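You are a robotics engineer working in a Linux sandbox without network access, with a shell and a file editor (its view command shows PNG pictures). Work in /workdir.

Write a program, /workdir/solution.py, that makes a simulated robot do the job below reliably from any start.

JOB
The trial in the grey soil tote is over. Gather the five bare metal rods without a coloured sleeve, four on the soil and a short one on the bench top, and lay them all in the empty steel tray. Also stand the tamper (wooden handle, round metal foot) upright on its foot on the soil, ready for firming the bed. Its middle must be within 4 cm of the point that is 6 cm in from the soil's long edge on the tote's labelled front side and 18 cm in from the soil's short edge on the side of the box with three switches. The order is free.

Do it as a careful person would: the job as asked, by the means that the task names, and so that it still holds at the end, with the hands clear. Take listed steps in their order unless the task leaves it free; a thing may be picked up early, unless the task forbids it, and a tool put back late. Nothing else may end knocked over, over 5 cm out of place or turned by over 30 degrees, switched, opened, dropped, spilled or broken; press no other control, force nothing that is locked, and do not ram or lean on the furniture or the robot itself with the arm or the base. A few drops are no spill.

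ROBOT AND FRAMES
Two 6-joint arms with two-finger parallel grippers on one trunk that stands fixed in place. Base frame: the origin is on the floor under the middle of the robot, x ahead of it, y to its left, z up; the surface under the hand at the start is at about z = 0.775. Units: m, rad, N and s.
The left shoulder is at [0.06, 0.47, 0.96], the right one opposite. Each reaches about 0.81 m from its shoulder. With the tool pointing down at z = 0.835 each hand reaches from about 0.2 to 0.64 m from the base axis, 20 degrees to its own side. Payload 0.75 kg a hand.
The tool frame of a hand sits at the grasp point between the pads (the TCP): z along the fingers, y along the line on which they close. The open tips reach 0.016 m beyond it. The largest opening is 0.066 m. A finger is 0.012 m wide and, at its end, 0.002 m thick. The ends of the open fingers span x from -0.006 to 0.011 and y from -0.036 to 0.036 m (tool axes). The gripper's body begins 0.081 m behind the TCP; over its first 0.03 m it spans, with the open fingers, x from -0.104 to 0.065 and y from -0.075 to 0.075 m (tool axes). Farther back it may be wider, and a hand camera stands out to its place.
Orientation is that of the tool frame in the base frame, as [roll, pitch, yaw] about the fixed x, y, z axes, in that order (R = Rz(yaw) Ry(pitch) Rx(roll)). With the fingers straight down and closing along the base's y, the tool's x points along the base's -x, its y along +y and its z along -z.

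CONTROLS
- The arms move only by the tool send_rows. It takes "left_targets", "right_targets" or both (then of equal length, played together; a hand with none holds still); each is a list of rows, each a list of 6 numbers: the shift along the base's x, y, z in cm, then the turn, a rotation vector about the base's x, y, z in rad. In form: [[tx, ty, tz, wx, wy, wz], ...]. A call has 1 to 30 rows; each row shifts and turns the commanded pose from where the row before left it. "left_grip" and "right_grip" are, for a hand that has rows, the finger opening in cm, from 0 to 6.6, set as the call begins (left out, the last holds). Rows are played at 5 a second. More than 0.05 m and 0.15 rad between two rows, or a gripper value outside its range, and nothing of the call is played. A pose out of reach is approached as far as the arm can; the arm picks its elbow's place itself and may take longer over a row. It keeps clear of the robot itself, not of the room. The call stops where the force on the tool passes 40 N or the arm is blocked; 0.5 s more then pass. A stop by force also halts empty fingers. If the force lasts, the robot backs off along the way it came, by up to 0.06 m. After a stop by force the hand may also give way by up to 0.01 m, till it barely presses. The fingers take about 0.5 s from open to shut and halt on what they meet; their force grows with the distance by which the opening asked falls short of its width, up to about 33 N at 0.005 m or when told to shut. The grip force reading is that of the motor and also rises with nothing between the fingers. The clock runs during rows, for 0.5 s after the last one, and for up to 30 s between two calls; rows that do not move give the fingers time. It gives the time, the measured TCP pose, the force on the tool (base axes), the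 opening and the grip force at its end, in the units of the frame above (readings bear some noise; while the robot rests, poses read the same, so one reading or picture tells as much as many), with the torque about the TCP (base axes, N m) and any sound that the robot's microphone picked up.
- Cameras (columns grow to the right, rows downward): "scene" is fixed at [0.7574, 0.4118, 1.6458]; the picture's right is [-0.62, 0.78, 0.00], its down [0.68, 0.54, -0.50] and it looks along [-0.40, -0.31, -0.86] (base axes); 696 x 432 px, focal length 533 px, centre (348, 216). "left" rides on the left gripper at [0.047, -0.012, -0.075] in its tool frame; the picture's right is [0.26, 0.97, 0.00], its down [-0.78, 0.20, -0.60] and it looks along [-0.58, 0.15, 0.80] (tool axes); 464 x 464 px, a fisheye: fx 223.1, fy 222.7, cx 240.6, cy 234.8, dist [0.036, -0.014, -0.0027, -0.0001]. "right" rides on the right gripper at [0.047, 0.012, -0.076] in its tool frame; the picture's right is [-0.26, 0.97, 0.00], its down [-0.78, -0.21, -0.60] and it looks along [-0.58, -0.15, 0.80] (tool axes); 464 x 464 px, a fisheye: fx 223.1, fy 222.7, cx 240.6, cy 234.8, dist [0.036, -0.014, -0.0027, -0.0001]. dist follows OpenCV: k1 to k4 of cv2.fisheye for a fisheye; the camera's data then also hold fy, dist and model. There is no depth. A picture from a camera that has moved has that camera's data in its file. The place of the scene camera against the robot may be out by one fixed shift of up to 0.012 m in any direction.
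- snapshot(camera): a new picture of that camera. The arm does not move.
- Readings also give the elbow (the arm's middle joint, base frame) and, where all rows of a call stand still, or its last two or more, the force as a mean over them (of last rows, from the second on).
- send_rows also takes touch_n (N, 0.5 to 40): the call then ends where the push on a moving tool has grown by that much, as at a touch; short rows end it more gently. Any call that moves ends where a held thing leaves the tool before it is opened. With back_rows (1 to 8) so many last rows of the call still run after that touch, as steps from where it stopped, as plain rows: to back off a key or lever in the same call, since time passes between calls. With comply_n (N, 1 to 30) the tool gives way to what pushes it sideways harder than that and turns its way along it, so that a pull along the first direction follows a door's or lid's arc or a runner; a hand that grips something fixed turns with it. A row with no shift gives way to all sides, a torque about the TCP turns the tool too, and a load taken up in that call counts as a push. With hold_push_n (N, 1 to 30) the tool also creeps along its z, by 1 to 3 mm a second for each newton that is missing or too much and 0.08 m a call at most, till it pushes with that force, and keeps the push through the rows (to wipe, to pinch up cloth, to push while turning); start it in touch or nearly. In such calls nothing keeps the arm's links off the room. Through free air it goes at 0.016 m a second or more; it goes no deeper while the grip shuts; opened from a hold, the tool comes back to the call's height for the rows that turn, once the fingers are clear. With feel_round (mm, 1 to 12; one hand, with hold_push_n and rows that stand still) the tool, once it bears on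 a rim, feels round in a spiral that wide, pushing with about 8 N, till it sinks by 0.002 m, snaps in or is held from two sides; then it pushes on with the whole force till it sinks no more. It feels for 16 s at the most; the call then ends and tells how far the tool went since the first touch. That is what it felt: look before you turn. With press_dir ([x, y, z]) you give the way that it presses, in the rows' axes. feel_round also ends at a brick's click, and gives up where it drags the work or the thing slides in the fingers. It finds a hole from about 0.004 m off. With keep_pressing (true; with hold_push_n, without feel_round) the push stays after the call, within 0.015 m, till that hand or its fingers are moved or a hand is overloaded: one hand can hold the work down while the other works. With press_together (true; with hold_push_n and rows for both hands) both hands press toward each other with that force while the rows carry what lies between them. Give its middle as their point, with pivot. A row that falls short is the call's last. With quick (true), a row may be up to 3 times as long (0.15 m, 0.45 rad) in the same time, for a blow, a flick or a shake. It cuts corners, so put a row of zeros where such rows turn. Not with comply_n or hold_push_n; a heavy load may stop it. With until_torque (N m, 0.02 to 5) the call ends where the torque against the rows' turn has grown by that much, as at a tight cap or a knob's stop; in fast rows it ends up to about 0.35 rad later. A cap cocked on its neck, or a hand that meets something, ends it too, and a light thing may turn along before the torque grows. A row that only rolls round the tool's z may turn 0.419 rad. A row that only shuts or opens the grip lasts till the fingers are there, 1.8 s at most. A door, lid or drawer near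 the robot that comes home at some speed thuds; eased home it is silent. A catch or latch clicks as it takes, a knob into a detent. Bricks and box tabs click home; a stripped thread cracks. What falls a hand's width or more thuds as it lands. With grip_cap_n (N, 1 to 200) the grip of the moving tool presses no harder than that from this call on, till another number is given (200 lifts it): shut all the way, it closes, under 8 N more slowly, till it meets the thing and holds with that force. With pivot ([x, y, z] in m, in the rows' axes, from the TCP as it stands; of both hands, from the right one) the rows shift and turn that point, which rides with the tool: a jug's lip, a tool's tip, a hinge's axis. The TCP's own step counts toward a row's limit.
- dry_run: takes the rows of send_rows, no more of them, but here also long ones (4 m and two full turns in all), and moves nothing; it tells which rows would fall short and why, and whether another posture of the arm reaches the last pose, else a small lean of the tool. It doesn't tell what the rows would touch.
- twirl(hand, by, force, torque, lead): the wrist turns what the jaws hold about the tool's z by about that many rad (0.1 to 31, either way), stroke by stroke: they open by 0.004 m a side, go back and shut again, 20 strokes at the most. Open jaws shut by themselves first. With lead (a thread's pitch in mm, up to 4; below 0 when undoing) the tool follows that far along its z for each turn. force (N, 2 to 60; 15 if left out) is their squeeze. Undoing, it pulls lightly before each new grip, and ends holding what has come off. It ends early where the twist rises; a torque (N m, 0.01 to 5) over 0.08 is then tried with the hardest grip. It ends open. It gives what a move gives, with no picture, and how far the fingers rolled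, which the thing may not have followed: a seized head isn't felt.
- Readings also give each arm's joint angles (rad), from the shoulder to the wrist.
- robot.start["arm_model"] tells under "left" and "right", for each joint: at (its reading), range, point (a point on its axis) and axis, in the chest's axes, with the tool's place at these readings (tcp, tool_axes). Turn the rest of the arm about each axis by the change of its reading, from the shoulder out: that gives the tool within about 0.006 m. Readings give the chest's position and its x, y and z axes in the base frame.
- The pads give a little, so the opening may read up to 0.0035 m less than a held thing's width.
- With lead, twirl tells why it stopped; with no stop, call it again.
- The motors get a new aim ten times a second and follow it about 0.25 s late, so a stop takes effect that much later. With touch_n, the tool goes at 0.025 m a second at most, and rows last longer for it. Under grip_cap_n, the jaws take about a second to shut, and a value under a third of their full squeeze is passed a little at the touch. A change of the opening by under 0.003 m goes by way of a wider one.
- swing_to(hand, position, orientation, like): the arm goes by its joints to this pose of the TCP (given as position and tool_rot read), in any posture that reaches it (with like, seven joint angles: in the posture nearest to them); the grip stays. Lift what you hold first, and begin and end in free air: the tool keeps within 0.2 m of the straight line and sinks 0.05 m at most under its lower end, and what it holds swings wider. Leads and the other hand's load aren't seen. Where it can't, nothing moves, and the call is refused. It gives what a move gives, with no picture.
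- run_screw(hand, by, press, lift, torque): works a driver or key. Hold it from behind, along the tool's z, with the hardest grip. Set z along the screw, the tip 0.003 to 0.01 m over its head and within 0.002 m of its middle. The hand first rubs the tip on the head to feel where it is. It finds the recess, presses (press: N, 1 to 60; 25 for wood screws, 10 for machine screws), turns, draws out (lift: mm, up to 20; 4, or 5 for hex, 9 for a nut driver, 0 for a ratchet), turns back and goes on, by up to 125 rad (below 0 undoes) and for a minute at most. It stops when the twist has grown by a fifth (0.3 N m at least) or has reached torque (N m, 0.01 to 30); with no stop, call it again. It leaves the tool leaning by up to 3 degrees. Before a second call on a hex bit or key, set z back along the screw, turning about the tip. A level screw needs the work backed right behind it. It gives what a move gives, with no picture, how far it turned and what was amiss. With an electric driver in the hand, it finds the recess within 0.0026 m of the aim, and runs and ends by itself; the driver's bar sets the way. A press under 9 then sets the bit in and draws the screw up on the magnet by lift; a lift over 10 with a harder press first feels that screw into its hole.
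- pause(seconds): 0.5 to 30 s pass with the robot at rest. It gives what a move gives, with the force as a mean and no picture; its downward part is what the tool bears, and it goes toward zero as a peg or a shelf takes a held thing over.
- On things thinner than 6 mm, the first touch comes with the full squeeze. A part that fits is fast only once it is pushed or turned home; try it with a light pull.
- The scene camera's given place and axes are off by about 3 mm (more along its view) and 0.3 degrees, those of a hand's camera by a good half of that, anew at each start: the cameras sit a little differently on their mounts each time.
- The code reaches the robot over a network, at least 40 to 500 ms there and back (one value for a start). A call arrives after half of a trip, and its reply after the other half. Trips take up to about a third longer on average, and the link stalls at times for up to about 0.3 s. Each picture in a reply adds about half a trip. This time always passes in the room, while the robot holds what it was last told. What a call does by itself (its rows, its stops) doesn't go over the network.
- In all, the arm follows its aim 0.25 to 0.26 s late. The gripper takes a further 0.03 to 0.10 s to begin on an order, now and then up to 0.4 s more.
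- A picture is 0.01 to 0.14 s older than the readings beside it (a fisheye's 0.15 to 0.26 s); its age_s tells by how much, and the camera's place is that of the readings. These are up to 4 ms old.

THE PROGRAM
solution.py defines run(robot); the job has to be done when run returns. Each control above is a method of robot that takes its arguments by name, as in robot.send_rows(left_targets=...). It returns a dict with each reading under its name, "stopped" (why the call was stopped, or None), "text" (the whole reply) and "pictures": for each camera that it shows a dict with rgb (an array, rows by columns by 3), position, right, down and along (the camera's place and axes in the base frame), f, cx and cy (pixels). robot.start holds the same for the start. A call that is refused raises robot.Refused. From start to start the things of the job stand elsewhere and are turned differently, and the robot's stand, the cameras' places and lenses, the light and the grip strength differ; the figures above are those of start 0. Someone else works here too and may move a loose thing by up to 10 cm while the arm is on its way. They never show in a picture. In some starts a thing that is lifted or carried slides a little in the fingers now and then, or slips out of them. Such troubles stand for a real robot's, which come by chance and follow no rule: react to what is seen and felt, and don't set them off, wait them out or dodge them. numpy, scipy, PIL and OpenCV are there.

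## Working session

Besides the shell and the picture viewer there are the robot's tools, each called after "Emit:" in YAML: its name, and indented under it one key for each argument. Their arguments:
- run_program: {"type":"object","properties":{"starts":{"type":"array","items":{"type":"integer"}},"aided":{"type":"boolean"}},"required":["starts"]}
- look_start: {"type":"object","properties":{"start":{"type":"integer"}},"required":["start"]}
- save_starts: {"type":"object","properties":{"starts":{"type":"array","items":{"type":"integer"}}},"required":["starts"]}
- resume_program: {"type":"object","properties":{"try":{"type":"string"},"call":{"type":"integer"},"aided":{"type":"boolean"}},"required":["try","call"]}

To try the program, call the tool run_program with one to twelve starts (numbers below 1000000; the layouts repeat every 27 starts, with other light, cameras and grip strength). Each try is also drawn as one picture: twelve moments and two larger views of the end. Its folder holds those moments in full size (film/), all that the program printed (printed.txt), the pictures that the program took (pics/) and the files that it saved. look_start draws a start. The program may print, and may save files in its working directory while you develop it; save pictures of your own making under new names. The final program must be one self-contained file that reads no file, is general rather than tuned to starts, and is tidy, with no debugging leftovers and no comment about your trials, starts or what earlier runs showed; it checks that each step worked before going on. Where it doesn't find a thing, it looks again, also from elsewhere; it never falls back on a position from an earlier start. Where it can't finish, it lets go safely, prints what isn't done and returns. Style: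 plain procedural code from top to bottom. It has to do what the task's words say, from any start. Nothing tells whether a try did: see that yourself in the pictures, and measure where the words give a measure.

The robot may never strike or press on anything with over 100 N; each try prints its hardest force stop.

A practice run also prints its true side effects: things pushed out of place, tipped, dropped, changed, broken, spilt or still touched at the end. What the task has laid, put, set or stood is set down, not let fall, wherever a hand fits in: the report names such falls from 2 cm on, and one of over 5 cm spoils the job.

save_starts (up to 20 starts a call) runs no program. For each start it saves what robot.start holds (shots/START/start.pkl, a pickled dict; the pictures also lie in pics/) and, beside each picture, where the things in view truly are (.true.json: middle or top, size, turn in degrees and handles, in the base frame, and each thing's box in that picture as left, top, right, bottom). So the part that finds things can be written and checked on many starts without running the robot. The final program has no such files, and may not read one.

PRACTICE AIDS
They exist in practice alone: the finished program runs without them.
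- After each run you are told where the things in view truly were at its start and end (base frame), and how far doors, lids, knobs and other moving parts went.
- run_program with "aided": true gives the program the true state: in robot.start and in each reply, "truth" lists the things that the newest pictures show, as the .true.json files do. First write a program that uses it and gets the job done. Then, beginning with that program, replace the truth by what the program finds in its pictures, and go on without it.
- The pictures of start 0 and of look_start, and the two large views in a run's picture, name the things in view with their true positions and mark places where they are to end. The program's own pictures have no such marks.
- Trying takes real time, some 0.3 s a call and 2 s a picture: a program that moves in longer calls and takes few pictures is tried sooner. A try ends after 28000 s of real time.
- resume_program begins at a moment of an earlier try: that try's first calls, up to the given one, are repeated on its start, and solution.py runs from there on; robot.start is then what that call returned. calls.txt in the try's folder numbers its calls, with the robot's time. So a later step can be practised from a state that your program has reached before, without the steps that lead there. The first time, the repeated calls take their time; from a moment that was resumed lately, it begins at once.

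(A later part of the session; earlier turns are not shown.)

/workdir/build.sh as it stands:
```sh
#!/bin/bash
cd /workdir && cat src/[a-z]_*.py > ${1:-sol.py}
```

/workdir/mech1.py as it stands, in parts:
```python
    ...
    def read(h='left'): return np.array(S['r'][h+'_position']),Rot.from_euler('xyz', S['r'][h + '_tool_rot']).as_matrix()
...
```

```bash
cd /workdir; cat src/c_find.py src/d_rods.py
```

```text
# ---------------------------------------------------------------- finding things

def silhouette(view, places, rings, per_side, hole=False):
    """Outline in a top view of a body spanned by rings (shape, z), for many places at once."""
    forward, sideways = heading(places[:, 2])[:, None], across(places[:, 2])[:, None]
    edge = None
    for shape, z in rings:
        local, normals = outline(shape, per_side)
        normals = normals[:, :1] * forward + normals[:, 1:] * sideways
        points = slide(places[:, None, :2] + local[:, :1] * forward + local[:, 1:] * sideways,
                       view['eye'], z, view['z'])
        if edge is not None:
            farther = ((points - edge) * normals).sum(-1, keepdims=True) > 0
            points = np.where(farther != hole, points, edge)
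        edge = points
    return edge, normals


def rise(view, image, seen, points, normals, width):
    """Mean rise of an image across an outline, counted where both sides of it are seen."""
    signed = np.dstack([image, seen]).astype(np.float32)
    beyond, within = at(view, signed, points + width * normals), at(view, signed, points - width * normals)
    return ((beyond[..., 0] - within[..., 0]) * np.minimum(beyond[..., 1], within[..., 1]) ** 2).mean(-1)


def blurred(view, image, size):
    return cv2.GaussianBlur(image.astype(np.float32), (0, 0), size / view['step'])


def find_tote(picture):
    """Place (x, y, yaw) of the tote, a grey band between the brown bench and the brown soil."""
    view = top_view(picture, (0.7, 0.1), (0.5, 0.75), RIM, 0.002)
    place, spans, steps = (0.75, 0.1, 0.0), (0.2, 0.36, 0.6), (0.012, 0.018, 0.05)
    for width, rounds in ((0.008, 2), (0.003, 3)):
        brown = blurred(view, view['brown'], width / 2)

        def score(places):
            outer = silhouette(view, places, [(TOTE_RIM, RIM), (TOTE_BASE, BENCH)], (18, 10))
            inner = silhouette(view, places, [(TOTE_MOUTH, RIM), (TOTE_BED, SOIL)], (18, 10), hole=True)
            return rise(view, brown, view['lit'], *outer, width) - rise(view, brown, view['lit'], *inner, width)

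        place, quality = best_place(score, place, spans, steps, rounds)
        spans, steps = (0.012, 0.012, 0.04), (0.003, 0.003, 0.01)
    return place, quality


def find_bench_edge(picture, tote):
    """A place on the bench's front edge, with its x pointing across the bench."""
    front = to_world(np.array([-TOTE_RIM[0] - 0.35, 0.0]), tote)
    view = top_view(picture, front, (0.3, 0.7), BENCH, 0.003)
    brown, along = blurred(view, view['brown'], 0.003), np.linspace(-0.6, 0.6, 80)[:, None]

    def score(lines):
        normals = heading(lines[:, 1])[:, None]
        return rise(view, brown, view['lit'], front + lines[:, :1, None] * normals + along * across(lines[:, 1])[:, None],
                    normals, 0.008)

    (offset, yaw), _ = best_place(score, (0, tote[2]), (0.2, 0.1), (0.004, 0.01), 2)
    return np.r_[front + offset * heading(yaw), yaw]


def find_tray(picture, tote, near=None):
    """Place (x, y, yaw of the long side) of the tray: grey on brown, with a sharp rim."""
    front = to_world(np.array([-TOTE_RIM[0] - 0.2, 0.0]), tote)
    view = top_view(picture, front if near is None else near[:2], (0.38, 0.7) if near is None else (0.22, 0.22),
                    TRAY_TOP, 0.002 if near is None else 0.001)
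    seen = view['lit'] & (clear_of_tote(view, tote) > 0.002)
    light = view['log'].mean(-1)
    line = np.clip(4 * np.abs(blurred(view, light, 0.001) - blurred(view, light, 0.003)), 0, 0.5) * seen
    if near is None:
        place, spans, steps = (*front, 0.0), (0.16, 0.48, np.pi / 2), (0.01, 0.01, 0.08)
    else:
        place, spans, steps = near, (0.024, 0.024, 0.16), (0.004, 0.004, 0.04)
    for width, rounds in ((0.008, 2), (0.003, 4)):
        brown, rim = blurred(view, view['brown'], width / 2), blurred(view, line, width / 2)
        filled = blurred(view, view['brown'] * seen, 0.01)

        def score(places):
            edge, normals = silhouette(view, places, [(TRAY_RIM, TRAY_TOP), (TRAY_BASE, BENCH)], (10, 16))
            top = silhouette(view, places, [(TRAY_RIM, TRAY_TOP)], (10, 16))[0] - 0.002 * normals
            return (rise(view, brown, seen, edge, normals, width) + at(view, rim, top).mean(-1)
                    - 0.5 * at(view, filled, top[:, ::3] - 0.035 * normals[:, ::3]).mean(-1))

        place, quality = best_place(score, place, spans, steps, rounds)
        spans, steps = (0.012, 0.012, 0.08), (0.003, 0.003, 0.02)
    return place, quality


def disc(size, step):
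    count = int(size / step) | 1
    return cv2.getStructuringElement(cv2.MORPH_ELLIPSE, (count, count))


def bar_filter(view, yaw, offset, width):
    """Kernel that averages over a bar 0.07 m long, set sideways by offset."""
    ticks = np.arange(-round(0.04 / view['step']), round(0.04 / view['step']) + 1) * view['step']
    local = to_local(np.stack(np.meshgrid(ticks, ticks, indexing='ij'), -1), np.array([0, 0, yaw]))
    kernel = np.clip((width / 2 - np.abs(local[..., 1] - offset)) / view['step'] + 0.5, 0, 1)
    kernel *= np.abs(local[..., 0]) < 0.035
    return (kernel / kernel.sum()).astype(np.float32)


def measure_rod(view, metal, seen, place):
    """Trace the rod that passes through a place: middle, direction (head to tip), length.  None if it is no rod."""
    along, sideways = np.arange(-0.16, 0.1601, 0.002), np.arange(-0.024, 0.0241, 0.0005)
    local = np.stack(np.meshgrid(along, sideways, indexing='ij'), -1)
    centre, axis = len(along) // 2, len(sideways) // 2
    for _ in range(3):
        points = to_world(local, place)
        strip, known = at(view, metal, points), at(view, seen.astype(np.float32), points) > 0.9
        on_rod = np.convolve(strip[:, axis - 8:axis + 9].mean(1), np.ones(3) / 3, 'same') > 0.45
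        first, last = centre - np.argmin(on_rod[centre::-1]) + 1, centre + np.argmin(on_rod[centre:]) - 1
        if last - first < 20:
            return None
        rows = np.arange(first, last + 1)
        edges = []
        for half, sure in ((strip[rows, axis::-1], known[rows, axis::-1]), (strip[rows, axis:], known[rows, axis:])):
            index = np.argmax(half < 0.5, axis=1)
            found = (index > 6) & sure[np.arange(len(rows)), np.minimum(index + 2, axis)]
            edges.append(np.where(found, (index - 0.5) * 0.0005, np.nan))
        sight = np.r_[view['eye'][:2] - place[:2], view['eye'][2] - view['z']]
        stretch = np.hypot(1, sight[:2] @ across(place[2]) / sight[2])
        widths, middles = (edges[0] + edges[1]) / stretch, (edges[1] - edges[0]) / 2
        if np.isfinite(middles).sum() < 12:
            middles = np.where(np.isfinite(edges[0]), SHAFT * stretch - edges[0], edges[1] - SHAFT * stretch)
        good = np.isfinite(middles)
        if good.sum() < 12:
            return None
        line = least_squares(lambda k: k[0] + k[1] * along[rows][good] - middles[good], [0, 0],
                             loss='cauchy', f_scale=0.0007).x
        middle = (along[first] + along[last]) / 2
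        ends_seen = [known[max(first - 3, 0), axis], known[min(last + 3, len(along) - 1), axis]]
        place = np.r_[to_world(np.array([middle, line[0] + line[1] * middle]), place), place[2] + np.arctan(line[1])]
    width = np.nanmedian(widths) if np.isfinite(widths).any() else 2 * SHAFT
    bulk = [np.nan_to_num(widths[part], nan=width + 0.003).mean() for part in (slice(5, 17), slice(-17, -5))]
    if bulk[1] > bulk[0]:
        place[2] += np.pi
        ends_seen.reverse()
    return dict(place=place, length=along[last] - along[first], width=width, ends_seen=ends_seen)


def rod_distance(points, rod):
    """Level distance from points to a rod's axis."""
    local = np.abs(to_local(points, rod['place']))
    return np.hypot(np.maximum(local[..., 0] - rod['length'] / 2, 0), local[..., 1])


def find_rods(picture, world, ground, middle, half, step):
    """The bare rods that lie on the soil or on the bench: grey bars on brown."""
    view = top_view(picture, middle, half, ground + ROD_AXIS, step)
    seen = view['lit'] & (clear_of_tote(view, world['tote']) > 0.001)
    if ground == BENCH:
        seen &= to_local(slide(view['points'], view['eye'], view['z'], BENCH), world['edge'])[..., 0] > 0.004
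        for z in (BENCH, TRAY_TOP):
            seen &= outside(slide(view['points'], view['eye'], view['z'], z), world['tray'], TRAY_RIM) > 0.003
    if world['tamper'] is not None:
        for centre, radius in tamper_balls(world['tamper']):
            spot = slide(view['points'], view['eye'], view['z'], centre[2])
            seen &= np.linalg.norm(spot - centre[:2], axis=-1) > radius
    grey = ((view['brown'] < 0.5) & seen).astype(np.uint8)
    seen &= cv2.dilate(cv2.morphologyEx(grey, cv2.MORPH_OPEN, disc(0.065, step)), disc(0.008, step)) == 0
    metal = (np.clip(1.5 - 2 * view['brown'], 0, 1) * seen).astype(np.float32)
    yaws = np.arange(0, np.pi, np.pi / 30)
    ridges = np.array([cv2.filter2D(metal, -1, bar_filter(view, yaw, 0, 0.012) - bar_filter(view, yaw, 0.016, 0.005) / 2
                                    - bar_filter(view, yaw, -0.016, 0.005) / 2, borderType=cv2.BORDER_CONSTANT)
                       for yaw in yaws])
    strength, rods = ridges.max(0), []
    for _ in range(14):
        peak = np.unravel_index(np.argmax(strength), strength.shape)
        if strength[peak] < 0.42:
            break
        place = np.r_[view['points'][peak][:2], yaws[np.argmax(ridges[:, peak[0], peak[1]])]]
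        rod = measure_rod(view, metal, seen, place)
        if rod is not None:
            shortest = 0.085 if all(rod['ends_seen']) else 0.05
            fresh = all(rod_distance(rod['place'], other) > 0.01 for other in rods)
            if shortest < rod['length'] < 0.17 and 0.008 < rod['width'] < 0.028 and fresh:
                rods.append(dict(rod, ground=ground, strength=strength[peak]))
            strength[rod_distance(view['points'], rod) < 0.014] = 0
        strength[rod_distance(view['points'], dict(place=place, length=0.05)) < 0.012] = 0
    return rods


def tamper_balls(tamper):
    """The tamper as a chain of balls (centre, radius)."""
    foot, axis = tamper['foot'], tamper['axis']
    side = np.cross(axis, [1, 0, 0] if axis[2] > 0.7 else UP)
    side /= np.linalg.norm(side)
    ring = [np.cos(a) * side + np.sin(a) * np.cross(axis, side) for a in np.arange(0, 2 * np.pi, np.pi / 6)]
    balls = [(foot + 0.006 * axis + 0.027 * spoke, 0.011) for spoke in ring] + [(foot + 0.006 * axis, 0.02)]
    balls += [(foot + height * axis, 0.009) for height in np.arange(0.02, HANDLE_FROM, 0.01)]
    return balls + [(foot + height * axis, HANDLE_RADIUS + 0.001) for height in np.arange(HANDLE_FROM + 0.01, 0.126, 0.01)]


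def find_standing_tamper(picture, tote, ground, middle, half):
    """A grey disc on the ground with a wooden handle over it.  Gives the tamper and how well it fits."""
    view = top_view(picture, middle, np.array(half) + 0.06, ground + FOOT_HEIGHT, 0.002)
    foot, handle = (FOOT_RADIUS,) * 3, np.linspace(HANDLE_FROM + 0.008, TAMPER_HEIGHT - 0.01, 7)
    brown, wood = blurred(view, view['brown'], 0.0015), cv2.GaussianBlur(picture['wood'], (0, 0), 1)
    seen = view['lit'] & (clear_of_tote(view, tote) > 0)

    def score(spots):
        places = np.c_[spots, np.zeros(len(spots))]
        edge = silhouette(view, places, [(foot, ground + FOOT_HEIGHT), (foot, ground)], (0, 0))
        sight = spots - view['eye'][:2]
        side = np.c_[across(np.arctan2(sight[:, 1], sight[:, 0])), np.zeros(len(spots))][:, None]
        axis = np.c_[spots, np.full(len(spots), ground)][:, None] + handle[:, None] * UP
        woods = [sample(wood, project(picture, axis + offset * side)).mean(-1) for offset in (-0.007, 0.007, -0.022, 0.022)]
        fit = (woods[0] + woods[1] - woods[2] - woods[3]) / 2
        disc_fit = rise(view, brown, seen, *edge, 0.004)
        free = -outside(spots, tote, TOTE_BED) if ground == SOIL else outside(spots, tote, TOTE_BASE)
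        return ((disc_fit + fit) / 2 + np.minimum(disc_fit, fit)) * (free > 0.02)

    spot, quality = best_place(score, middle, half, (0.004, 0.004), 4)
    return dict(foot=np.r_[spot, ground], axis=UP, ground=ground), quality / 2
```

```bash
cd /workdir; cat src/e_register.py src/f_arm.py
```

```text
# ---------------------------------------------------------------- where the hand truly is

def grain(view, tote):
    """The fine texture of the brown ground in a top view (zero elsewhere), and where that ground is."""
    ground = (view['brown'] > 0.5) & view['lit'] & (clear_of_tote(view, tote) > 0.004)
    ground = cv2.morphologyEx(ground.astype(np.uint8), cv2.MORPH_CLOSE, np.ones((3, 3)))
    ground = cv2.erode(ground, np.ones((3, 3))).astype(np.float32)
    layers = np.dstack([view['log'].mean(-1), 2 * (view['log'][..., 1] - view['log'][..., 2])]) * ground[..., None]
    fine, coarse = [blurred(view, layers, size) / (blurred(view, ground, size)[..., None] + 1e-4)
                    for size in (0.0015, 0.008)]
    return np.clip(fine - coarse, -0.2, 0.2) * ground[..., None], ground


def shifted(picture, change):
    """The picture with its camera shifted by change[:3] and turned by change[3:]."""
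    turn = Rotation.from_rotvec(change[3:]).as_matrix()
    return dict(picture, position=picture['position'] + change[:3], axes=picture['axes'] @ turn.T,
                hand_axes=turn @ picture['hand_axes'])


def match_ground(picture, scene, tote, reach):
    """Patches of ground in both pictures: their directions in the hand camera, their places and their likeness."""
    sights, places, likeness = [], [], []
    step, size = 0.0015, 14
    slack = int(np.ceil(reach / step))
    for z in (BENCH, SOIL_GRAIN):
        half = min(0.3, 1.7 * (picture['position'][2] - z) + 0.03)
        view = top_view(picture, picture['position'][:2], (half, half), z, step)
        mine, my_ground = grain(view, tote)
        theirs, their_ground = grain(top_view(scene, picture['position'][:2], (half, half), z, step), tote)
        theirs = np.pad(theirs, ((slack, slack), (slack, slack), (0, 0)))
        for row in range(size, len(mine) - size, size):
            for column in range(size, len(mine) - size, size):
                patch = np.s_[row - size:row + size + 1, column - size:column + size + 1]
                if my_ground[patch].mean() < 0.45 or their_ground[patch].mean() < 0.35:
                    continue
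                window = theirs[row - size:row + size + 1 + 2 * slack, column - size:column + size + 1 + 2 * slack]
                fits = cv2.matchTemplate(window, mine[patch], cv2.TM_CCORR_NORMED)
                i, j = np.unravel_index(np.argmax(fits), fits.shape)
                if fits[i, j] < 0.3 or min(i, j) == 0 or max(i, j) == 2 * slack:
                    continue
                fraction = [(a - c) / (2 * (a - 2 * b + c) - 1e-9) for a, b, c in (fits[i - 1:i + 2, j], fits[i, j - 1:j + 2])]
                point = view['points'][row, column]
                sights.append(picture['axes'] @ (point - picture['position']))
                places.append(point + step * np.array([i - slack + fraction[0], j - slack + fraction[1], 0]))
                likeness.append(fits[i, j])
    return np.array(sights), np.array(places), np.array(likeness)


def register(picture, scene, tote, doubt):
    """Correct a hand camera's place by the ground's texture as the scene camera sees it.  None if too little matches."""
    change = np.zeros(6)
    for reach, scales in ((doubt, (0.015, 0.007, 0.003)), (0.007, (0.003, 0.002))):
        sights, places, likeness = match_ground(shifted(picture, change), scene, tote, reach)
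        if len(places) < 10:
            return None

        def misses(trial):
            camera = shifted(picture, trial)
            rays = sights @ camera['axes']
            depth = (places[:, 2] - camera['position'][2]) / rays[:, 2]
            return (camera['position'] + rays * depth[:, None] - places)[:, :2]

        for scale in np.repeat(scales, 3):
            weights = likeness / (1 + (np.linalg.norm(misses(change), axis=1) / scale) ** 2)
            change = least_squares(lambda trial: np.r_[(misses(trial) * weights[:, None]).ravel() / 0.002,
                                                       trial[:3] / (doubt / 4), trial[3:] / doubt], change).x
    agreeing = np.linalg.norm(misses(change), axis=1) < 0.003
    print('      reg', agreeing.sum(), len(agreeing), np.round(change[:3] * 1000, 1), np.round(np.degrees(change[3:]), 1))  # DEV
    return shifted(picture, change) if agreeing.sum() >= 10 and agreeing.mean() > 0.5 else None


# ---------------------------------------------------------------- the arms

def tool_axes(poses):
    return Rotation.from_euler('ZXY', poses[..., 3:] * [1, 1, -1]).as_matrix() * [-1, 1, -1]


def pose_of(arm, position, axes):
    yaw, roll, pitch = Rotation.from_matrix(axes * [-1, 1, -1]).as_euler('ZXY') * [1, 1, -1]
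    return np.r_[position, within_turn(arm, position, yaw), roll, pitch]


def bearing(arm, points):
    offset = points[..., :2] - SHOULDER[arm['side']][:2]
    return np.arctan2(offset[..., 1], offset[..., 0])


def within_turn(arm, points, yaw):
    """The same yaw, counted the way that the wrist can turn to it."""
    return bearing(arm, points) + wrap(yaw - bearing(arm, points))


def posture(arm, poses):
    """For true poses: the distance from shoulder to wrist, and the wrist's three joint angles."""
    axes = tool_axes(poses) @ arm['twist'].T
    wrist = poses[..., :3] - arm['offset'] - HAND_LENGTH * axes[..., 2]
    to_wrist = wrist - SHOULDER[arm['side']]
    reach = np.linalg.norm(to_wrist, axis=-1)
    at_wrist = np.arccos(np.clip((reach ** 2 + FOREARM ** 2 - UPPER_ARM ** 2) / (2 * reach * FOREARM), -1, 1))
    dip = at_wrist - np.arcsin(to_wrist[..., 2] / reach)
    forearm = Rotation.from_euler('yz', np.stack([dip, bearing(arm, wrist)], -1)).as_matrix()
    hand = np.swapaxes(forearm, -1, -2) @ axes
    return (reach, np.arctan2(hand[..., 1, 2], -hand[..., 2, 2]), np.arccos(np.clip(hand[..., 0, 2], -1, 1)),
            np.arctan2(hand[..., 0, 1], -hand[..., 0, 0]))


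def strain(arm, poses):
    """How awkward poses are for the arm: 0 when easy, over 1 when not to be relied on."""
    reach, swivel, bend, spin = posture(arm, poses)
    limits = [(reach - EASY_REACH) / (FULL_REACH - EASY_REACH), (0.3 - reach) / 0.06, (np.abs(swivel) - 1.6) / 0.6,
              (0.55 - bend) / 0.25, (bend - 1.95) / 0.15, (np.abs(spin) - 2.6) / 0.3]
    return np.clip(np.maximum.reduce(limits), 0, None)


def take_readings(arm, reply):
    side = arm['side']
    arm['read_position'] = np.array(reply[side + '_position'], float)
    arm['read_axes'] = Rotation.from_euler('xyz', reply[side + '_tool_rot']).as_matrix()
    arm['pose'] = pose_of(arm, arm['read_position'] + arm['offset'], arm['read_axes'] @ arm['twist'])
    arm['gap'], arm['push'] = reply[side + '_finger_gap'], np.array(reply[side + '_contact_force'], float)
    arm['reply'] = reply


def between(start, goal, shares):
    """Poses on the way from one pose to another.  The hand's lean changes evenly in the room, whatever its yaw does."""
    poses = start + shares[:, None] * (goal - start)
    ends = tool_axes(np.array([start, goal]))[..., 2]
    pointing = ends[0] + shares[:, None] * (ends[1] - ends[0])
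    poses[:, 4] = np.arctan2((pointing[:, :2] * across(poses[:, 3])).sum(-1), -pointing[:, 2])
    poses[:, 5] = np.arcsin((pointing[:, :2] * heading(poses[:, 3])).sum(-1) / np.linalg.norm(pointing, axis=-1))
    return poses


def rows_between(start, goal, pace):
    """Rows from one pose to another, easing in and out."""
    count = max(int(np.ceil(np.linalg.norm(goal[:3] - start[:3]) / pace)), 1)
    while True:
        share = np.linspace(0, 1, count + 1)
        poses = between(start, goal, 0.7 * share + 0.15 * (1 - np.cos(np.pi * share)))
        axes = tool_axes(poses)
        turns = Rotation.from_matrix(axes[1:] @ np.swapaxes(axes[:-1], 1, 2)).as_rotvec()
        if np.linalg.norm(turns, axis=1).max() < min(0.145, 5 * pace):
            return np.c_[100 * np.diff(poses[:, :3], axis=0), turns].tolist()
        count += 1


def play(robot, arm, rows, grip=None, **options):
    """Send rows.  Tells whether they all ran, with the load still in the hand."""
    if grip is not None:
        options[arm['side'] + '_grip'] = 100 * float(np.clip(grip, 0, WIDE_OPEN))
    for first in range(0, len(rows), 30):
        reply = robot.send_rows(**{arm['side'] + '_targets': rows[first:first + 30]}, **options)
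        take_readings(arm, reply)
        dev_move(arm, reply, rows, options)  # DEV
        if arm['load'] and (arm['gap'] < 0.006 or 'left the tool' in str(reply['stopped'])):
            print('The load slipped out of the fingers.')
            arm['load'] = []
            return False
        if reply['stopped']:
            return False
    return True


def glide(robot, arm, goals, pace=0.03, grip=None):
    """Move from where the hand is through these poses.  Tells whether it ran to the end."""
    rows, start = [], arm['pose']
    for goal in goals:
        rows += rows_between(start, goal, pace)
        start = goal
    return play(robot, arm, rows + [STILL], grip)


def settle(robot, arm, goal, level, height, grip=None):
    """Move to a pose and make up for what the soft joints leave undone.  Tells whether the hand got there."""
    loaded, stops = bool(arm['load']), 0
    for _ in range(5):
        miss = goal - arm['pose']
        if np.linalg.norm(miss[:2]) < level and abs(miss[2]) < height and np.abs(miss[3:]).max() < 0.03 + 4 * level:
            return grip is None or set_fingers(robot, arm, grip)
        stops += not glide(robot, arm, [goal], 0.018, grip)
        grip = None
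        if stops > 1 or bool(arm['load']) != loaded:
            return False
    return np.linalg.norm((goal - arm['pose'])[:2]) < level + 0.004 and abs(goal[2] - arm['pose'][2]) < height + 0.01


def travel(robot, arm, world, goal, grip=None, may_lean=1.0):
    """Rise, cross over everything and come down to a pose in free air."""
    up, over = plan_way(arm, world, goal, may_lean)
    loaded = bool(arm['load'])
    if up[2] > arm['pose'][2] + 0.005 and not settle(robot, arm, up, 0.015, 0.012):
        return False
    if not glide(robot, arm, [over, goal], 0.025 if loaded else 0.035, grip):
        return False
    return settle(robot, arm, goal, 0.012, 0.015)


def set_fingers(robot, arm, gap):
    return play(robot, arm, [STILL] * 2, gap)


def sink(robot, arm, goal):
    """Go down to a pose without pressing hard on whatever may be in the way.  Tells whether the hand got there."""
    for _ in range(3):
        if not glide(robot, arm, [goal], 0.01) or arm['pose'][2] < goal[2] + 0.003:
            break
    return arm['pose'][2] < goal[2] + 0.008


def touch_down(robot, arm, z):
    """Let the hand sink gently till it bears on something, at about height z if nothing is in the way."""
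    for _ in range(3):
        before = arm['pose'][2]
        count = int(np.clip((before - z) / 0.003, 0, 20)) + 6
        if not play(robot, arm, [STILL] * count, hold_push_n=6, press_dir=[0, 0, -1]):
            return False
        if arm['pose'][2] < z + 0.002 or before - arm['pose'][2] < 0.002:
            break
    return True


def hand_picture(robot, arm, world, doubt=0.025):
    """Look through the hand's camera and learn from the picture where the hand truly is."""
    side = arm['side']
    picture = prepared(robot.snapshot(camera=side)['pictures'][side], arm['cast'])
    eye = (picture['position'] - arm['read_position']) @ arm['read_axes']
    hand_axes = arm['read_axes'] @ arm['twist']
    picture.update(position=arm['read_position'] + arm['offset'] + hand_axes @ eye, hand_axes=hand_axes,
                   axes=picture['axes'] @ arm['read_axes'] @ hand_axes.T, eye_in_hand=eye, gap=arm['gap'])
    for centre, radius in arm['load']:
        pixel = project(picture, picture['position'] + hand_axes @ (centre - eye))
        size = 1.15 * picture['f'] * np.arcsin(min((radius + 0.003) / np.linalg.norm(centre - eye), 1))
        cv2.circle(picture['lit'], tuple(int(value) for value in pixel), int(size), 0, -1)
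    found = register(picture, world['scene'], world['tote'], doubt if arm['located'] else 0.06)
    if found is None:
        dev_look(arm, picture, world, False)  # DEV
        return picture
    arm.update(offset=found['position'] - found['hand_axes'] @ eye - arm['read_position'],
               twist=arm['read_axes'].T @ found['hand_axes'], located=True)
    take_readings(arm, arm['reply'])
    dev_look(arm, found, world, True)  # DEV
    return found
```

```bash
cd /workdir; cat src/g_plan.py src/h_job.py src/x_dev.py
```

```text
# ---------------------------------------------------------------- choosing poses

def wires(corners, ends):
    """Points on the edges of a prism in tool axes: corners (x, z), and for each corner its two ends in y."""
    faces = [np.c_[np.array(corners)[:, 0], np.broadcast_to(y, len(corners)), np.array(corners)[:, 1]] for y in ends]
    pairs = [pair for face in faces for pair in zip(face, np.roll(face, 1, axis=0))] + list(zip(*faces))
    return np.vstack([np.linspace(a, b, 1 + int(np.linalg.norm(b - a) / 0.008), endpoint=False) for a, b in pairs])


def finger_points(gap):
    thickness = np.interp(np.array(FINGER)[:, 1], [-0.064, 0.016], [0.038, 0.003])
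    return np.vstack([wires(FINGER, (side * gap / 2, side * (gap / 2 + thickness))) for side in (-1, 1)])


def body_points():
    return np.vstack([wires(corners, (-half, half)) for corners, half in HAND_PARTS])


def placed(poses, points):
    return poses[:, None, :3] + points @ np.swapaxes(tool_axes(poses), 1, 2)


def beside_or_over(level, height):
    """Distance from a column, given the level distance from its side and the height over its top."""
    return np.hypot(np.maximum(level, 0), np.maximum(height, 0)) + np.minimum(np.maximum(level, height), 0)


def room_at(points, world):
    """Least distance of each set of points from the tote's walls, the tray's rim and the tamper."""
    z = points[..., 2]
    wall = np.maximum(outside(points, world['tote'], TOTE_RIM), -outside(points, world['tote'], TOTE_MOUTH))
    rim = np.abs(outside(points, world['tray'], TRAY_RIM) + 0.003) - 0.003
    room = np.minimum(beside_or_over(wall, z - RIM), beside_or_over(rim, z - TRAY_TOP))
    if world['tamper'] is not None:
        for centre, radius in tamper_balls(world['tamper'])[::2]:
            level = np.linalg.norm(points[..., :2] - centre[:2], axis=-1)
            room = np.minimum(room, beside_or_over(level - radius, z - centre[2] - radius - 0.008))
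    return room.min(-1)


def ground_under(points, world):
    in_tote = outside(points, world['tote'], TOTE_MOUTH) < 0
    return np.where(in_tote, SOIL, np.where(outside(points, world['tray'], TRAY_RIM) < 0, TRAY_FLOOR, BENCH))


def crowding(poses, world, gap):
    """How tight the room is for the hand at these poses: 0 when free, over 1 when it may touch something."""
    body, fingers = placed(poses, body_points()), placed(poses, finger_points(gap))
    body_room = np.minimum(room_at(body, world), (body[..., 2] - ground_under(body, world)).min(-1) - 0.006)
    return np.clip(np.maximum((0.02 - body_room) / 0.016, 1 - room_at(fingers, world) / 0.012), 0, None)


def grid(*axes):
    return [values.ravel() for values in np.meshgrid(*axes, indexing='ij')]


def penalty(level):
    """Cost of a strain or a crowding: slight while well under 1, forbidding beyond."""
    return np.clip(level, 0, None) ** 2 + FORBIDDEN * (level > 1)


def cheapest(poses, costs, world, gap):
    """The best of the poses and its cost.  Their crowding is worked out for the promising ones only."""
    order = np.argsort(costs)
    best, best_cost = order[0], np.inf
    for first in range(0, len(order), 200):
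        chosen = order[first:first + 200]
        if costs[chosen[0]] >= min(best_cost, FORBIDDEN):
            break
        totals = costs[chosen] + penalty(crowding(poses[chosen], world, gap))
        if totals.min() < best_cost:
            best, best_cost = chosen[np.argmin(totals)], totals.min()
    return poses[best], best_cost


def above(poses, height):
    return poses + [0, 0, height, 0, 0, 0]


def reach_cost(arm, poses, lift):
    return penalty(np.maximum(strain(arm, poses), strain(arm, above(poses, lift))))


def raised(arm, pose, z, may_lean):
    """The pose above this one at height z, leaning as much more as the arm needs to get there."""
    roll, pitch = grid(np.linspace(-0.45, 0.45, 19) * may_lean, np.linspace(-0.3, 0.3, 13) * may_lean)
    poses = np.r_[pose[:2], z, pose[3:]] + np.c_[np.zeros((len(roll), 4)), roll, pitch]
    return poses[np.argmin(strain(arm, poses) ** 2 + roll ** 2 + 2 * pitch ** 2)]


def poses_at_rod(arm, spots, ground, yaw, roll, pitch):
    """Poses with the pads round a rod's axis at these spots and the lowest fingertip on the ground."""
    poses = np.c_[spots, np.zeros(len(spots)), within_turn(arm, spots, yaw), roll, pitch]
    poses[:, :2] -= (tool_axes(poses) @ PAD)[:, :2]
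    tips = np.array([[x, y, z] for x, z in FINGER if z > 0 for y in (-0.012, 0.012)])
    poses[:, 2] = ground - placed(poses, tips)[..., 2].min(-1)
    return poses


def plan_rod_grasp(arm, world, rod):
    """The pose in which to grip a rod, near its middle and clear of its head, and the cost of that pose."""
    flip, shift, roll, lean = grid([0, 1], np.linspace(-0.012, 0.036, 13), np.linspace(-0.45, 0.45, 11),
                                   np.linspace(-0.9, 0.9, 37))
    spots = rod['place'][:2] + shift[:, None] * heading(rod['place'][2])
    poses = poses_at_rod(arm, spots, rod['ground'], rod['place'][2] + np.pi * flip, roll, np.where(flip, -lean, lean))
    clear_of_head = 0.06 - rod['length'] / 2 + 0.016 * np.tan(np.clip(lean, 0, None))
    costs = (reach_cost(arm, poses, 0.06) + lean ** 2 + 5 * roll ** 2 + (shift / 0.03) ** 2
             + (np.maximum(clear_of_head - shift, 0) / 0.008) ** 2 + 0.03 * (poses[:, 3] - bearing(arm, spots)) ** 2)
    return cheapest(poses, costs, world, ROD_OPENING)


def lay_costs(arm, held, middles, ground, yaw):
    """Poses that lay the held rod with its middle at one of these spots, their costs and which spot each is for."""
    spot, roll, ease = grid(np.arange(len(middles)), np.linspace(-0.3, 0.3, 5), [0, 0.1, 0.2, 0.3])
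    poses = poses_at_rod(arm, middles[spot] + held['shift'] * heading(yaw[spot]), ground, yaw[spot], roll,
                         held['pitch'] - np.sign(held['pitch']) * ease)
    costs = (reach_cost(arm, poses, 0.1) + 2 * roll ** 2 + 8 * ease ** 2
             + 0.03 * (poses[:, 3] - bearing(arm, poses)) ** 2)
    return poses, costs, spot


def rod_lines(middles, yaw, length):
    return middles[:, None] + np.linspace(-0.5, 0.5, 9)[:, None] * length * heading(yaw)[:, None]


def spacing(lines, rods):
    return np.min([rod_distance(lines, rod).min(-1) for rod in rods] + [np.ones(len(lines))], axis=0)


def plan_lay(arm, world, held):
    """The pose in which to lay the held rod into the tray, beside the others, and the cost of that pose."""
    tray = world['tray']
    quarter, along, aside = grid(range(4), np.linspace(-0.115, 0.115, 47), np.linspace(-0.06, 0.06, 9))
    middles, yaw = to_world(np.c_[along, aside], tray), tray[2] + quarter * np.pi / 2
    lines = rod_lines(middles, yaw, held['length'])
    fill = np.sign(heading(tray[2]) @ [0.5, -1])
    fit = (penalty((0.026 + outside(lines, tray, TRAY_BASE).max(-1)) / 0.018)
           + 3 * np.clip((0.05 - spacing(lines, world['in_tray'])) / 0.026, 0, 1.4) ** 2
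           + 1.5 * (quarter % 2 == 0) + 4 * (0.115 + fill * along) + (aside / 0.03) ** 2 * (quarter % 2))
    usable = fit < FORBIDDEN
    poses, costs, spot = lay_costs(arm, held, middles[usable], TRAY_FLOOR, yaw[usable])
    return cheapest(poses, costs + fit[usable][spot], world, ROD_OPENING)


def tamper_poses(arm, foot, turn, pitch):
    """Poses with the pads round the handle of a tamper that stands with its foot here."""
    poses = np.c_[np.tile(foot + HANDLE_GRIP * UP, (len(turn), 1)), bearing(arm, foot) + turn, 0 * turn, pitch]
    poses[:, :3] -= tool_axes(poses) @ HANDLE_PAD
    return poses


def plan_tamper_grasp(arm, world, goal):
    """The pose in which to grip the tamper so that it can also be stood at the goal, and the cost of that pose."""
    turn, pitch = grid(np.linspace(-0.9, 0.9, 13), np.linspace(0.2, 1.2, 21))
    poses = tamper_poses(arm, world['tamper']['foot'], turn, pitch)
    costs = (reach_cost(arm, poses, 0.07) + reach_cost(arm, tamper_poses(arm, goal, 0 * turn, pitch), 0.1)
             + turn ** 2 + 0.5 * pitch ** 2)
    return cheapest(poses, costs, dict(world, tamper=None), WIDE_OPEN)


def plan_standing(arm, world, goal, pitch):
    """The pose in which to stand the held tamper at the goal, and the cost of that pose."""
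    turn = np.linspace(-0.9, 0.9, 19)
    poses = tamper_poses(arm, goal, turn, np.full(len(turn), pitch))
    return cheapest(poses, reach_cost(arm, poses, 0.1) + turn ** 2, world, WIDE_OPEN)


def plan_way(arm, world, goal, may_lean):
    """The two corners of the lowest way to a pose on which the hand and its load pass well over everything."""
    points = np.vstack([body_points()[::3], finger_points(WIDE_OPEN)[::3]]
                       + [centre + radius * np.vstack([np.eye(3), -np.eye(3)]) for centre, radius in arm['load']])
    for z in np.arange(min(arm['pose'][2], goal[2]), 1.1, 0.015):
        corners = [raised(arm, pose, max(z, pose[2]), may_lean) for pose in (arm['pose'], goal)]
        way = placed(between(*corners, np.linspace(0, 1, 24)), points)
        if min(room_at(way, world).min(), (way[..., 2] - ground_under(way, world)).min() - 0.025) > HEADROOM:
            break
    return corners


def view_pose(arm, spot, long_side):
    """A pose from which the hand's camera looks down on a spot, as nearly from above it as the arm gets with ease."""
    yaw, back, z = grid(arm['pose'][3] + np.linspace(-np.pi, np.pi, 25), np.linspace(0, 0.4, 21), [1.0, 1.03])
    spots = spot[:2] + 0.04 * heading(yaw) - back[:, None] * heading(bearing(arm, spot))
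    poses = np.c_[spots, z, within_turn(arm, spots, yaw), 0 * z, 0 * z - 0.1]
    costs = (4 * strain(arm, poses) ** 2 + (back / 0.06) ** 2 + 5 * (1.03 - z)
             + 0.15 * np.abs(poses[:, 3] - arm['pose'][3]) + 0.5 * np.cos(yaw - long_side) ** 2)
    return poses[np.argmin(costs)]


# ---------------------------------------------------------------- looking round

def in_front_of(tote):
    return to_world(np.array([-TOTE_RIM[0] - 0.2, 0.0]), tote)


def merged(old, new):
    """A rod by its newer sighting, with the ends that this one doesn't show taken from the older."""
    place, ends_seen = new['place'].copy(), list(new['ends_seen'])
    if not all(ends_seen) and np.cos(place[2] - old['place'][2]) < 0 and old['length'] > new['length']:
        place[2] += np.pi
        ends_seen.reverse()
    was = to_local(old['place'], place)[0] + np.array([-0.5, 0.5]) * old['length']
    ends = np.array([-0.5, 0.5]) * new['length']
    ends = np.where(ends_seen, ends, [min(ends[0], was[0]), max(ends[1], was[1])])
    place[:2] += ends.mean() * heading(place[2])
    return dict(new, place=place, length=ends[1] - ends[0], ends_seen=ends_seen, strength=max(old['strength'], new['strength']))


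def same_rod(one, other):
    return (min(rod_distance(one['place'], other), rod_distance(other['place'], one)) < 0.012
            and abs(wrap(one['place'][2] - other['place'][2], np.pi)) < 0.25)


def see_tray(world, picture):
    """Bring the tray's place up to date.  Tells whether the picture shows it."""
    quality = 0
    if world['tray'] is not None:
        tray, quality = find_tray(picture, world['tote'], world['tray'])
    if quality < 0.4:
        tray, quality = find_tray(picture, world['tote'])
    print('   tray', np.round(tray, 3), round(quality, 2))  # DEV
    if quality > 0.3:
        world['tray'] = tray
    return quality > 0.3


def take_in(world, picture, grounds):
    """Add what a picture shows of the tamper and the loose rods to what is known."""
    tote = world['tote']
    areas = {SOIL: (tote[:2], (0.2, 0.29)), BENCH: (in_front_of(tote), (0.22, 0.44))}
    tampers = [find_standing_tamper(picture, tote, ground, *areas[ground]) for ground in grounds]
    print('   tamper', [(np.round(t['foot'], 3), round(float(q), 2)) for t, q in tampers])  # DEV
    tamper, quality = max(tampers, key=lambda found: found[1])
    if quality > 0.45:
        world['tamper'] = tamper
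    for ground in grounds:
        for rod in find_rods(picture, world, ground, *areas[ground], 0.0015):
            print('   rod', dev_rod(rod))  # DEV
            known = [other for other in world['loose'] if same_rod(rod, other)]
            world['loose'] = [other for other in world['loose'] if not same_rod(rod, other)]
            world['loose'].append(merged(known[0], rod) if known else rod)


def park(robot, arm, world):
    if np.linalg.norm(arm['pose'][:3] - PARKED[arm['side']][:3]) > 0.05:
        travel(robot, arm, world, PARKED[arm['side']], WIDE_OPEN)


def look_at(robot, arm, world, spot, long_side):
    travel(robot, arm, world, view_pose(arm, spot, long_side), None if arm['load'] else WIDE_OPEN)
    return hand_picture(robot, arm, world)


def look_at_tray(robot, arm, world):
    picture = look_at(robot, arm, world, world['tray'], world['tray'][2])
    see_tray(world, picture)
    take_in(world, picture, [BENCH])


def survey(robot, arms, world):
    for arm in arms.values():
        park(robot, arm, world)
    world.update(scene=prepared(robot.snapshot(camera='scene')['pictures']['scene'], world['cast']), loose=[], tamper=None)
    see_tray(world, world['scene'])
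    take_in(world, world['scene'], [SOIL, BENCH])
    look_at_tray(robot, arms['left'], world)


# ---------------------------------------------------------------- picking up and setting down

def pad_place(pose):
    return pose[:2] + (tool_axes(pose) @ PAD)[:2]


def take_load(arm, balls):
    axes = tool_axes(arm['pose'])
    arm['load'] = [((centre - arm['pose'][:3]) @ axes, radius) for centre, radius in balls]


def see_rod_again(robot, arm, world, rod, doubt):
    picture = hand_picture(robot, arm, world, doubt)
    found = [new for new in find_rods(picture, world, rod['ground'], rod['place'][:2], (0.11, 0.11), 0.001) if same_rod(new, rod)]
    print('   again', [dev_rod(r) for r in found])  # DEV
    return merged(rod, found[0]) if found else None


def pick_rod(robot, arm, world, rod):
    """Grip a rod and lift it.  Gives how it lies in the hand, or None."""
    grasp = plan_rod_grasp(arm, world, rod)[0]
    if not travel(robot, arm, world, raised(arm, grasp, grasp[2] + 0.095, 1.0), WIDE_OPEN):
        return None
    rod = see_rod_again(robot, arm, world, rod, 0.025)
    if rod is None:
        return None
    grasp, cost = plan_rod_grasp(arm, world, rod)
    print('   grasp', np.round(grasp, 3), round(cost, 2), dev_rod(rod))  # DEV
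    if cost >= FORBIDDEN or not settle(robot, arm, above(grasp, 0.045), 0.006, 0.012, ROD_OPENING):
        return None
    if not settle(robot, arm, above(grasp, 0.024), 0.0018, 0.007):
        return None
    arrived = sink(robot, arm, above(grasp, -0.003))
    print('   down', np.round(1000 * (arm['pose'] - grasp), 1), np.round(1000 * to_local(pad_place(arm['pose']), rod['place']), 1))  # DEV
    if not arrived:
        return None
    set_fingers(robot, arm, 0)
    if not 0.01 < arm['gap'] < 0.028:
        set_fingers(robot, arm, ROD_OPENING)
        return None
    pose = arm['pose']
    shift = (pad_place(pose) - rod['place'][:2]) @ heading(pose[3])
    line = rod_lines((pad_place(pose) - shift * heading(pose[3]))[None], pose[3:4], rod['length'] - 0.02)[0]
    take_load(arm, [(np.r_[spot, rod['ground'] + ROD_AXIS], 0.013) for spot in line])
    near_wall = outside(line, world['tote'], TOTE_MOUTH).max() > -0.035 and rod['ground'] == SOIL
    inward = world['tote'][:2] - pose[:2]
    away = near_wall * 0.008 * inward / np.linalg.norm(inward)
    glide(robot, arm, [pose + np.r_[away, 0.06, 0, 0, 0]], 0.015)
    return dict(length=max(rod['length'], 0.11), shift=shift, pitch=pose[5]) if arm['load'] else None


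def set_down(robot, arm, pose, opening, slack):
    """From above a pose, lower the load till it rests there and let go.  Tells whether that was done."""
    if not settle(robot, arm, above(pose, 0.03), 0.004, 0.008) or not touch_down(robot, arm, pose[2]):
        return False
    print('   down', np.round(1000 * (arm['pose'] - pose), 1))  # DEV
    if arm['pose'][2] > pose[2] + slack:
        return False
    arm['load'] = []
    set_fingers(robot, arm, arm['gap'] + opening)
    glide(robot, arm, [above(arm['pose'], 0.08)], 0.018)
    return True


def move_rod(robot, arm, world, rod):
    world['loose'] = [other for other in world['loose'] if other is not rod]
    held = pick_rod(robot, arm, world, rod)
    for attempt in range(3):
        if not arm['load']:
            return False
        lay, cost = plan_lay(arm, world, held)
        print('   lay', np.round(lay, 3), round(cost, 2))  # DEV
        if not travel(robot, arm, world, raised(arm, lay, lay[2] + 0.13, 1.0)):
            continue
        picture = hand_picture(robot, arm, world)
        tray, quality = find_tray(picture, world['tote'], world['tray'])
        print('   tray check', np.round(tray - world['tray'], 3), round(quality, 2))  # DEV
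        if quality < 0.3 or np.linalg.norm(tray[:2] - world['tray'][:2]) > 0.01:
            see_tray(world, look_at(robot, arm, world, world['tray'], world['tray'][2]))
            lay, cost = plan_lay(arm, world, held)
            if not travel(robot, arm, world, above(lay, 0.08)):
                continue
        if set_down(robot, arm, lay, 0.022, 0.014 + 0.012 * attempt):
            middle = pad_place(lay) - held['shift'] * heading(lay[3])
            world['in_tray'].append(dict(place=np.r_[middle, lay[3]], length=held['length']))
            look_at_tray(robot, arm, world)
            return True
    return False


def tamper_goal(world):
    return np.r_[to_world(TAMPER_GOAL, world['tote']), SOIL]


def move_tamper(robot, arm, world):
    goal = tamper_goal(world)
    grasp = plan_tamper_grasp(arm, world, goal)[0]
    back = np.r_[-0.05 * tool_axes(grasp)[:, 2] + 0.04 * UP, 0, 0, 0]
    if not travel(robot, arm, world, grasp + back, WIDE_OPEN):
        return
    picture = hand_picture(robot, arm, world)
    tamper, quality = find_standing_tamper(picture, world['tote'], world['tamper']['ground'], world['tamper']['foot'][:2], (0.04, 0.04))
    print('   tamper again', np.round(tamper['foot'], 3), round(float(quality), 2))  # DEV
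    if quality < 0.4:
        return
    grasp[:3] += tamper['foot'] - world['tamper']['foot']
    if not settle(robot, arm, grasp, 0.003, 0.006):
        return
    set_fingers(robot, arm, 0)
    if not 0.02 < arm['gap'] < 0.04:
        set_fingers(robot, arm, WIDE_OPEN)
        return
    take_load(arm, tamper_balls(tamper))
    world['tamper'] = None
    stand = plan_standing(arm, world, goal, arm['pose'][5])[0]
    stand[2] += arm['pose'][2] - grasp[2]
    glide(robot, arm, [above(arm['pose'], 0.06)], 0.015)
    for attempt in range(3):
        if not arm['load']:
            return False
        if travel(robot, arm, world, above(stand, 0.07), may_lean=0.4):
            hand_picture(robot, arm, world)
            if set_down(robot, arm, stand, 0.04, 0.04):
                world['tamper'] = dict(foot=goal, axis=UP, ground=SOIL)
                return True


def run(robot):
    dev_start(robot)  # DEV
    arms = {}
    for side in ('right', 'left'):
        arms[side] = dict(side=side, offset=np.zeros(3), twist=np.eye(3), located=False, load=[],
                          cast=colour_cast(robot.start['pictures'][side]))
        take_readings(arms[side], robot.start)
        glide(robot, arms[side], [PARKED[side]], 0.04, WIDE_OPEN)
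    raw = robot.snapshot(camera='scene')['pictures']['scene']
    cast = colour_cast(raw)
    scene = prepared(raw, cast)
    tote = find_tote(scene)[0]
    world = dict(cast=cast, tote=tote, edge=find_bench_edge(scene, tote), in_tray=[], tray=None)
    arm = arms['left']
    worked = False
    for _ in range(12):
        if not worked:
            survey(robot, arms, world)
        rods = sorted(world['loose'], key=lambda rod: -rod['strength'])[:ROD_COUNT - len(world['in_tray'])]
        rods = [(plan_rod_grasp(arm, world, rod)[1], rod) for rod in rods]
        rods = [rod for cost, rod in sorted(rods, key=lambda pair: pair[0]) if cost < FORBIDDEN]
        on_soil = [rod for rod in rods if rod['ground'] == SOIL]
        if on_soil:
            worked = move_rod(robot, arm, world, max(on_soil, key=lambda rod: rod['place'][1]))
        elif world['tamper'] is not None and np.linalg.norm(world['tamper']['foot'] - tamper_goal(world)) > 0.025:
            worked = move_tamper(robot, arm, world)
        elif rods:
            worked = move_rod(robot, arm, world, rods[0])
        elif worked:
            worked = False
        else:
            break
    park(robot, arm, world)


DEV = dict(truth={}, count=0)  # DEV
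def dev_start(robot):  # DEV
    np.set_printoptions(suppress=True, linewidth=250)  # DEV
    dev_truth(robot.start)  # DEV
def dev_truth(reply):  # DEV
    for t in reply.get('truth') or []:  # DEV
        if 'centre' in t and 'yaw' in t and 'tilt' in t:  # DEV
            now = np.r_[np.array(t['centre']) * 1000, t['yaw'], t['tilt']]  # DEV
            if t['name'] not in DEV['truth'] or np.abs(now - DEV['truth'][t['name']]).max() > 2.5:  # DEV
                DEV['truth'][t['name']] = now  # DEV
                print('          TRUE', t['name'], now)  # DEV
def dev_rod(r):  # DEV
    return '(%.0f %.0f %.0f L%.0f w%.0f s%.2f %s g%.3f)' % (r['place'][0] * 1000, r['place'][1] * 1000, np.degrees(wrap(r['place'][2])), r['length'] * 1000, r.get('width', 0) * 1000, r.get('strength', 0), ''.join('yn'[not e] for e in r.get('ends_seen', [])), r.get('ground', 0))  # DEV
def dev_move(arm, reply, rows, options):  # DEV
    p = arm['pose']  # DEV
    print('  %5.1f %s n%d' % (reply['time'], arm['side'][0], len(rows)), np.round(p[:3] * 1000, 1), np.round(np.degrees(p[3:]), 1), 'L%.3f' % posture(arm, p)[0], 'F', np.round(arm['push']).astype(int), 'g%.1f' % (arm['gap'] * 1000), 'HP' if 'hold_push_n' in options else '', reply['stopped'] or '', [l for l in reply['text'].split('\n') if l and not l.startswith(('left', 'right', 'time', 'chest', 'stop'))] or '')  # DEV
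    dev_truth(reply)  # DEV
def dev_look(arm, picture, world, ok):  # DEV
    import pickle  # DEV
    DEV['count'] += 1  # DEV
    print('      look%d' % DEV['count'], 'off', np.round(arm['offset'] * 1000, 1), 'twist', np.round(np.degrees(Rotation.from_matrix(arm['twist']).as_rotvec()), 1), '' if ok else 'NOT LOCATED')  # DEV
    keep = {k: v for k, v in picture.items() if k not in ('brown', 'wood', 'log', 'lit')}  # DEV
    pickle.dump(dict(picture=keep, lit=picture['lit'] > 0.5, cast=arm['cast'], load=arm['load'], pose=arm['pose'], ok=ok, truth=dict(DEV['truth']), world={k: v for k, v in world.items() if k != 'scene'}), open('look%02d.pkl' % DEV['count'], 'wb'))  # DEV
```

```bash
cd /workdir; ./build.sh solution.py; python3 -c "import ast;ast.parse(open('solution.py').read())"
```

```text
(no output)
```

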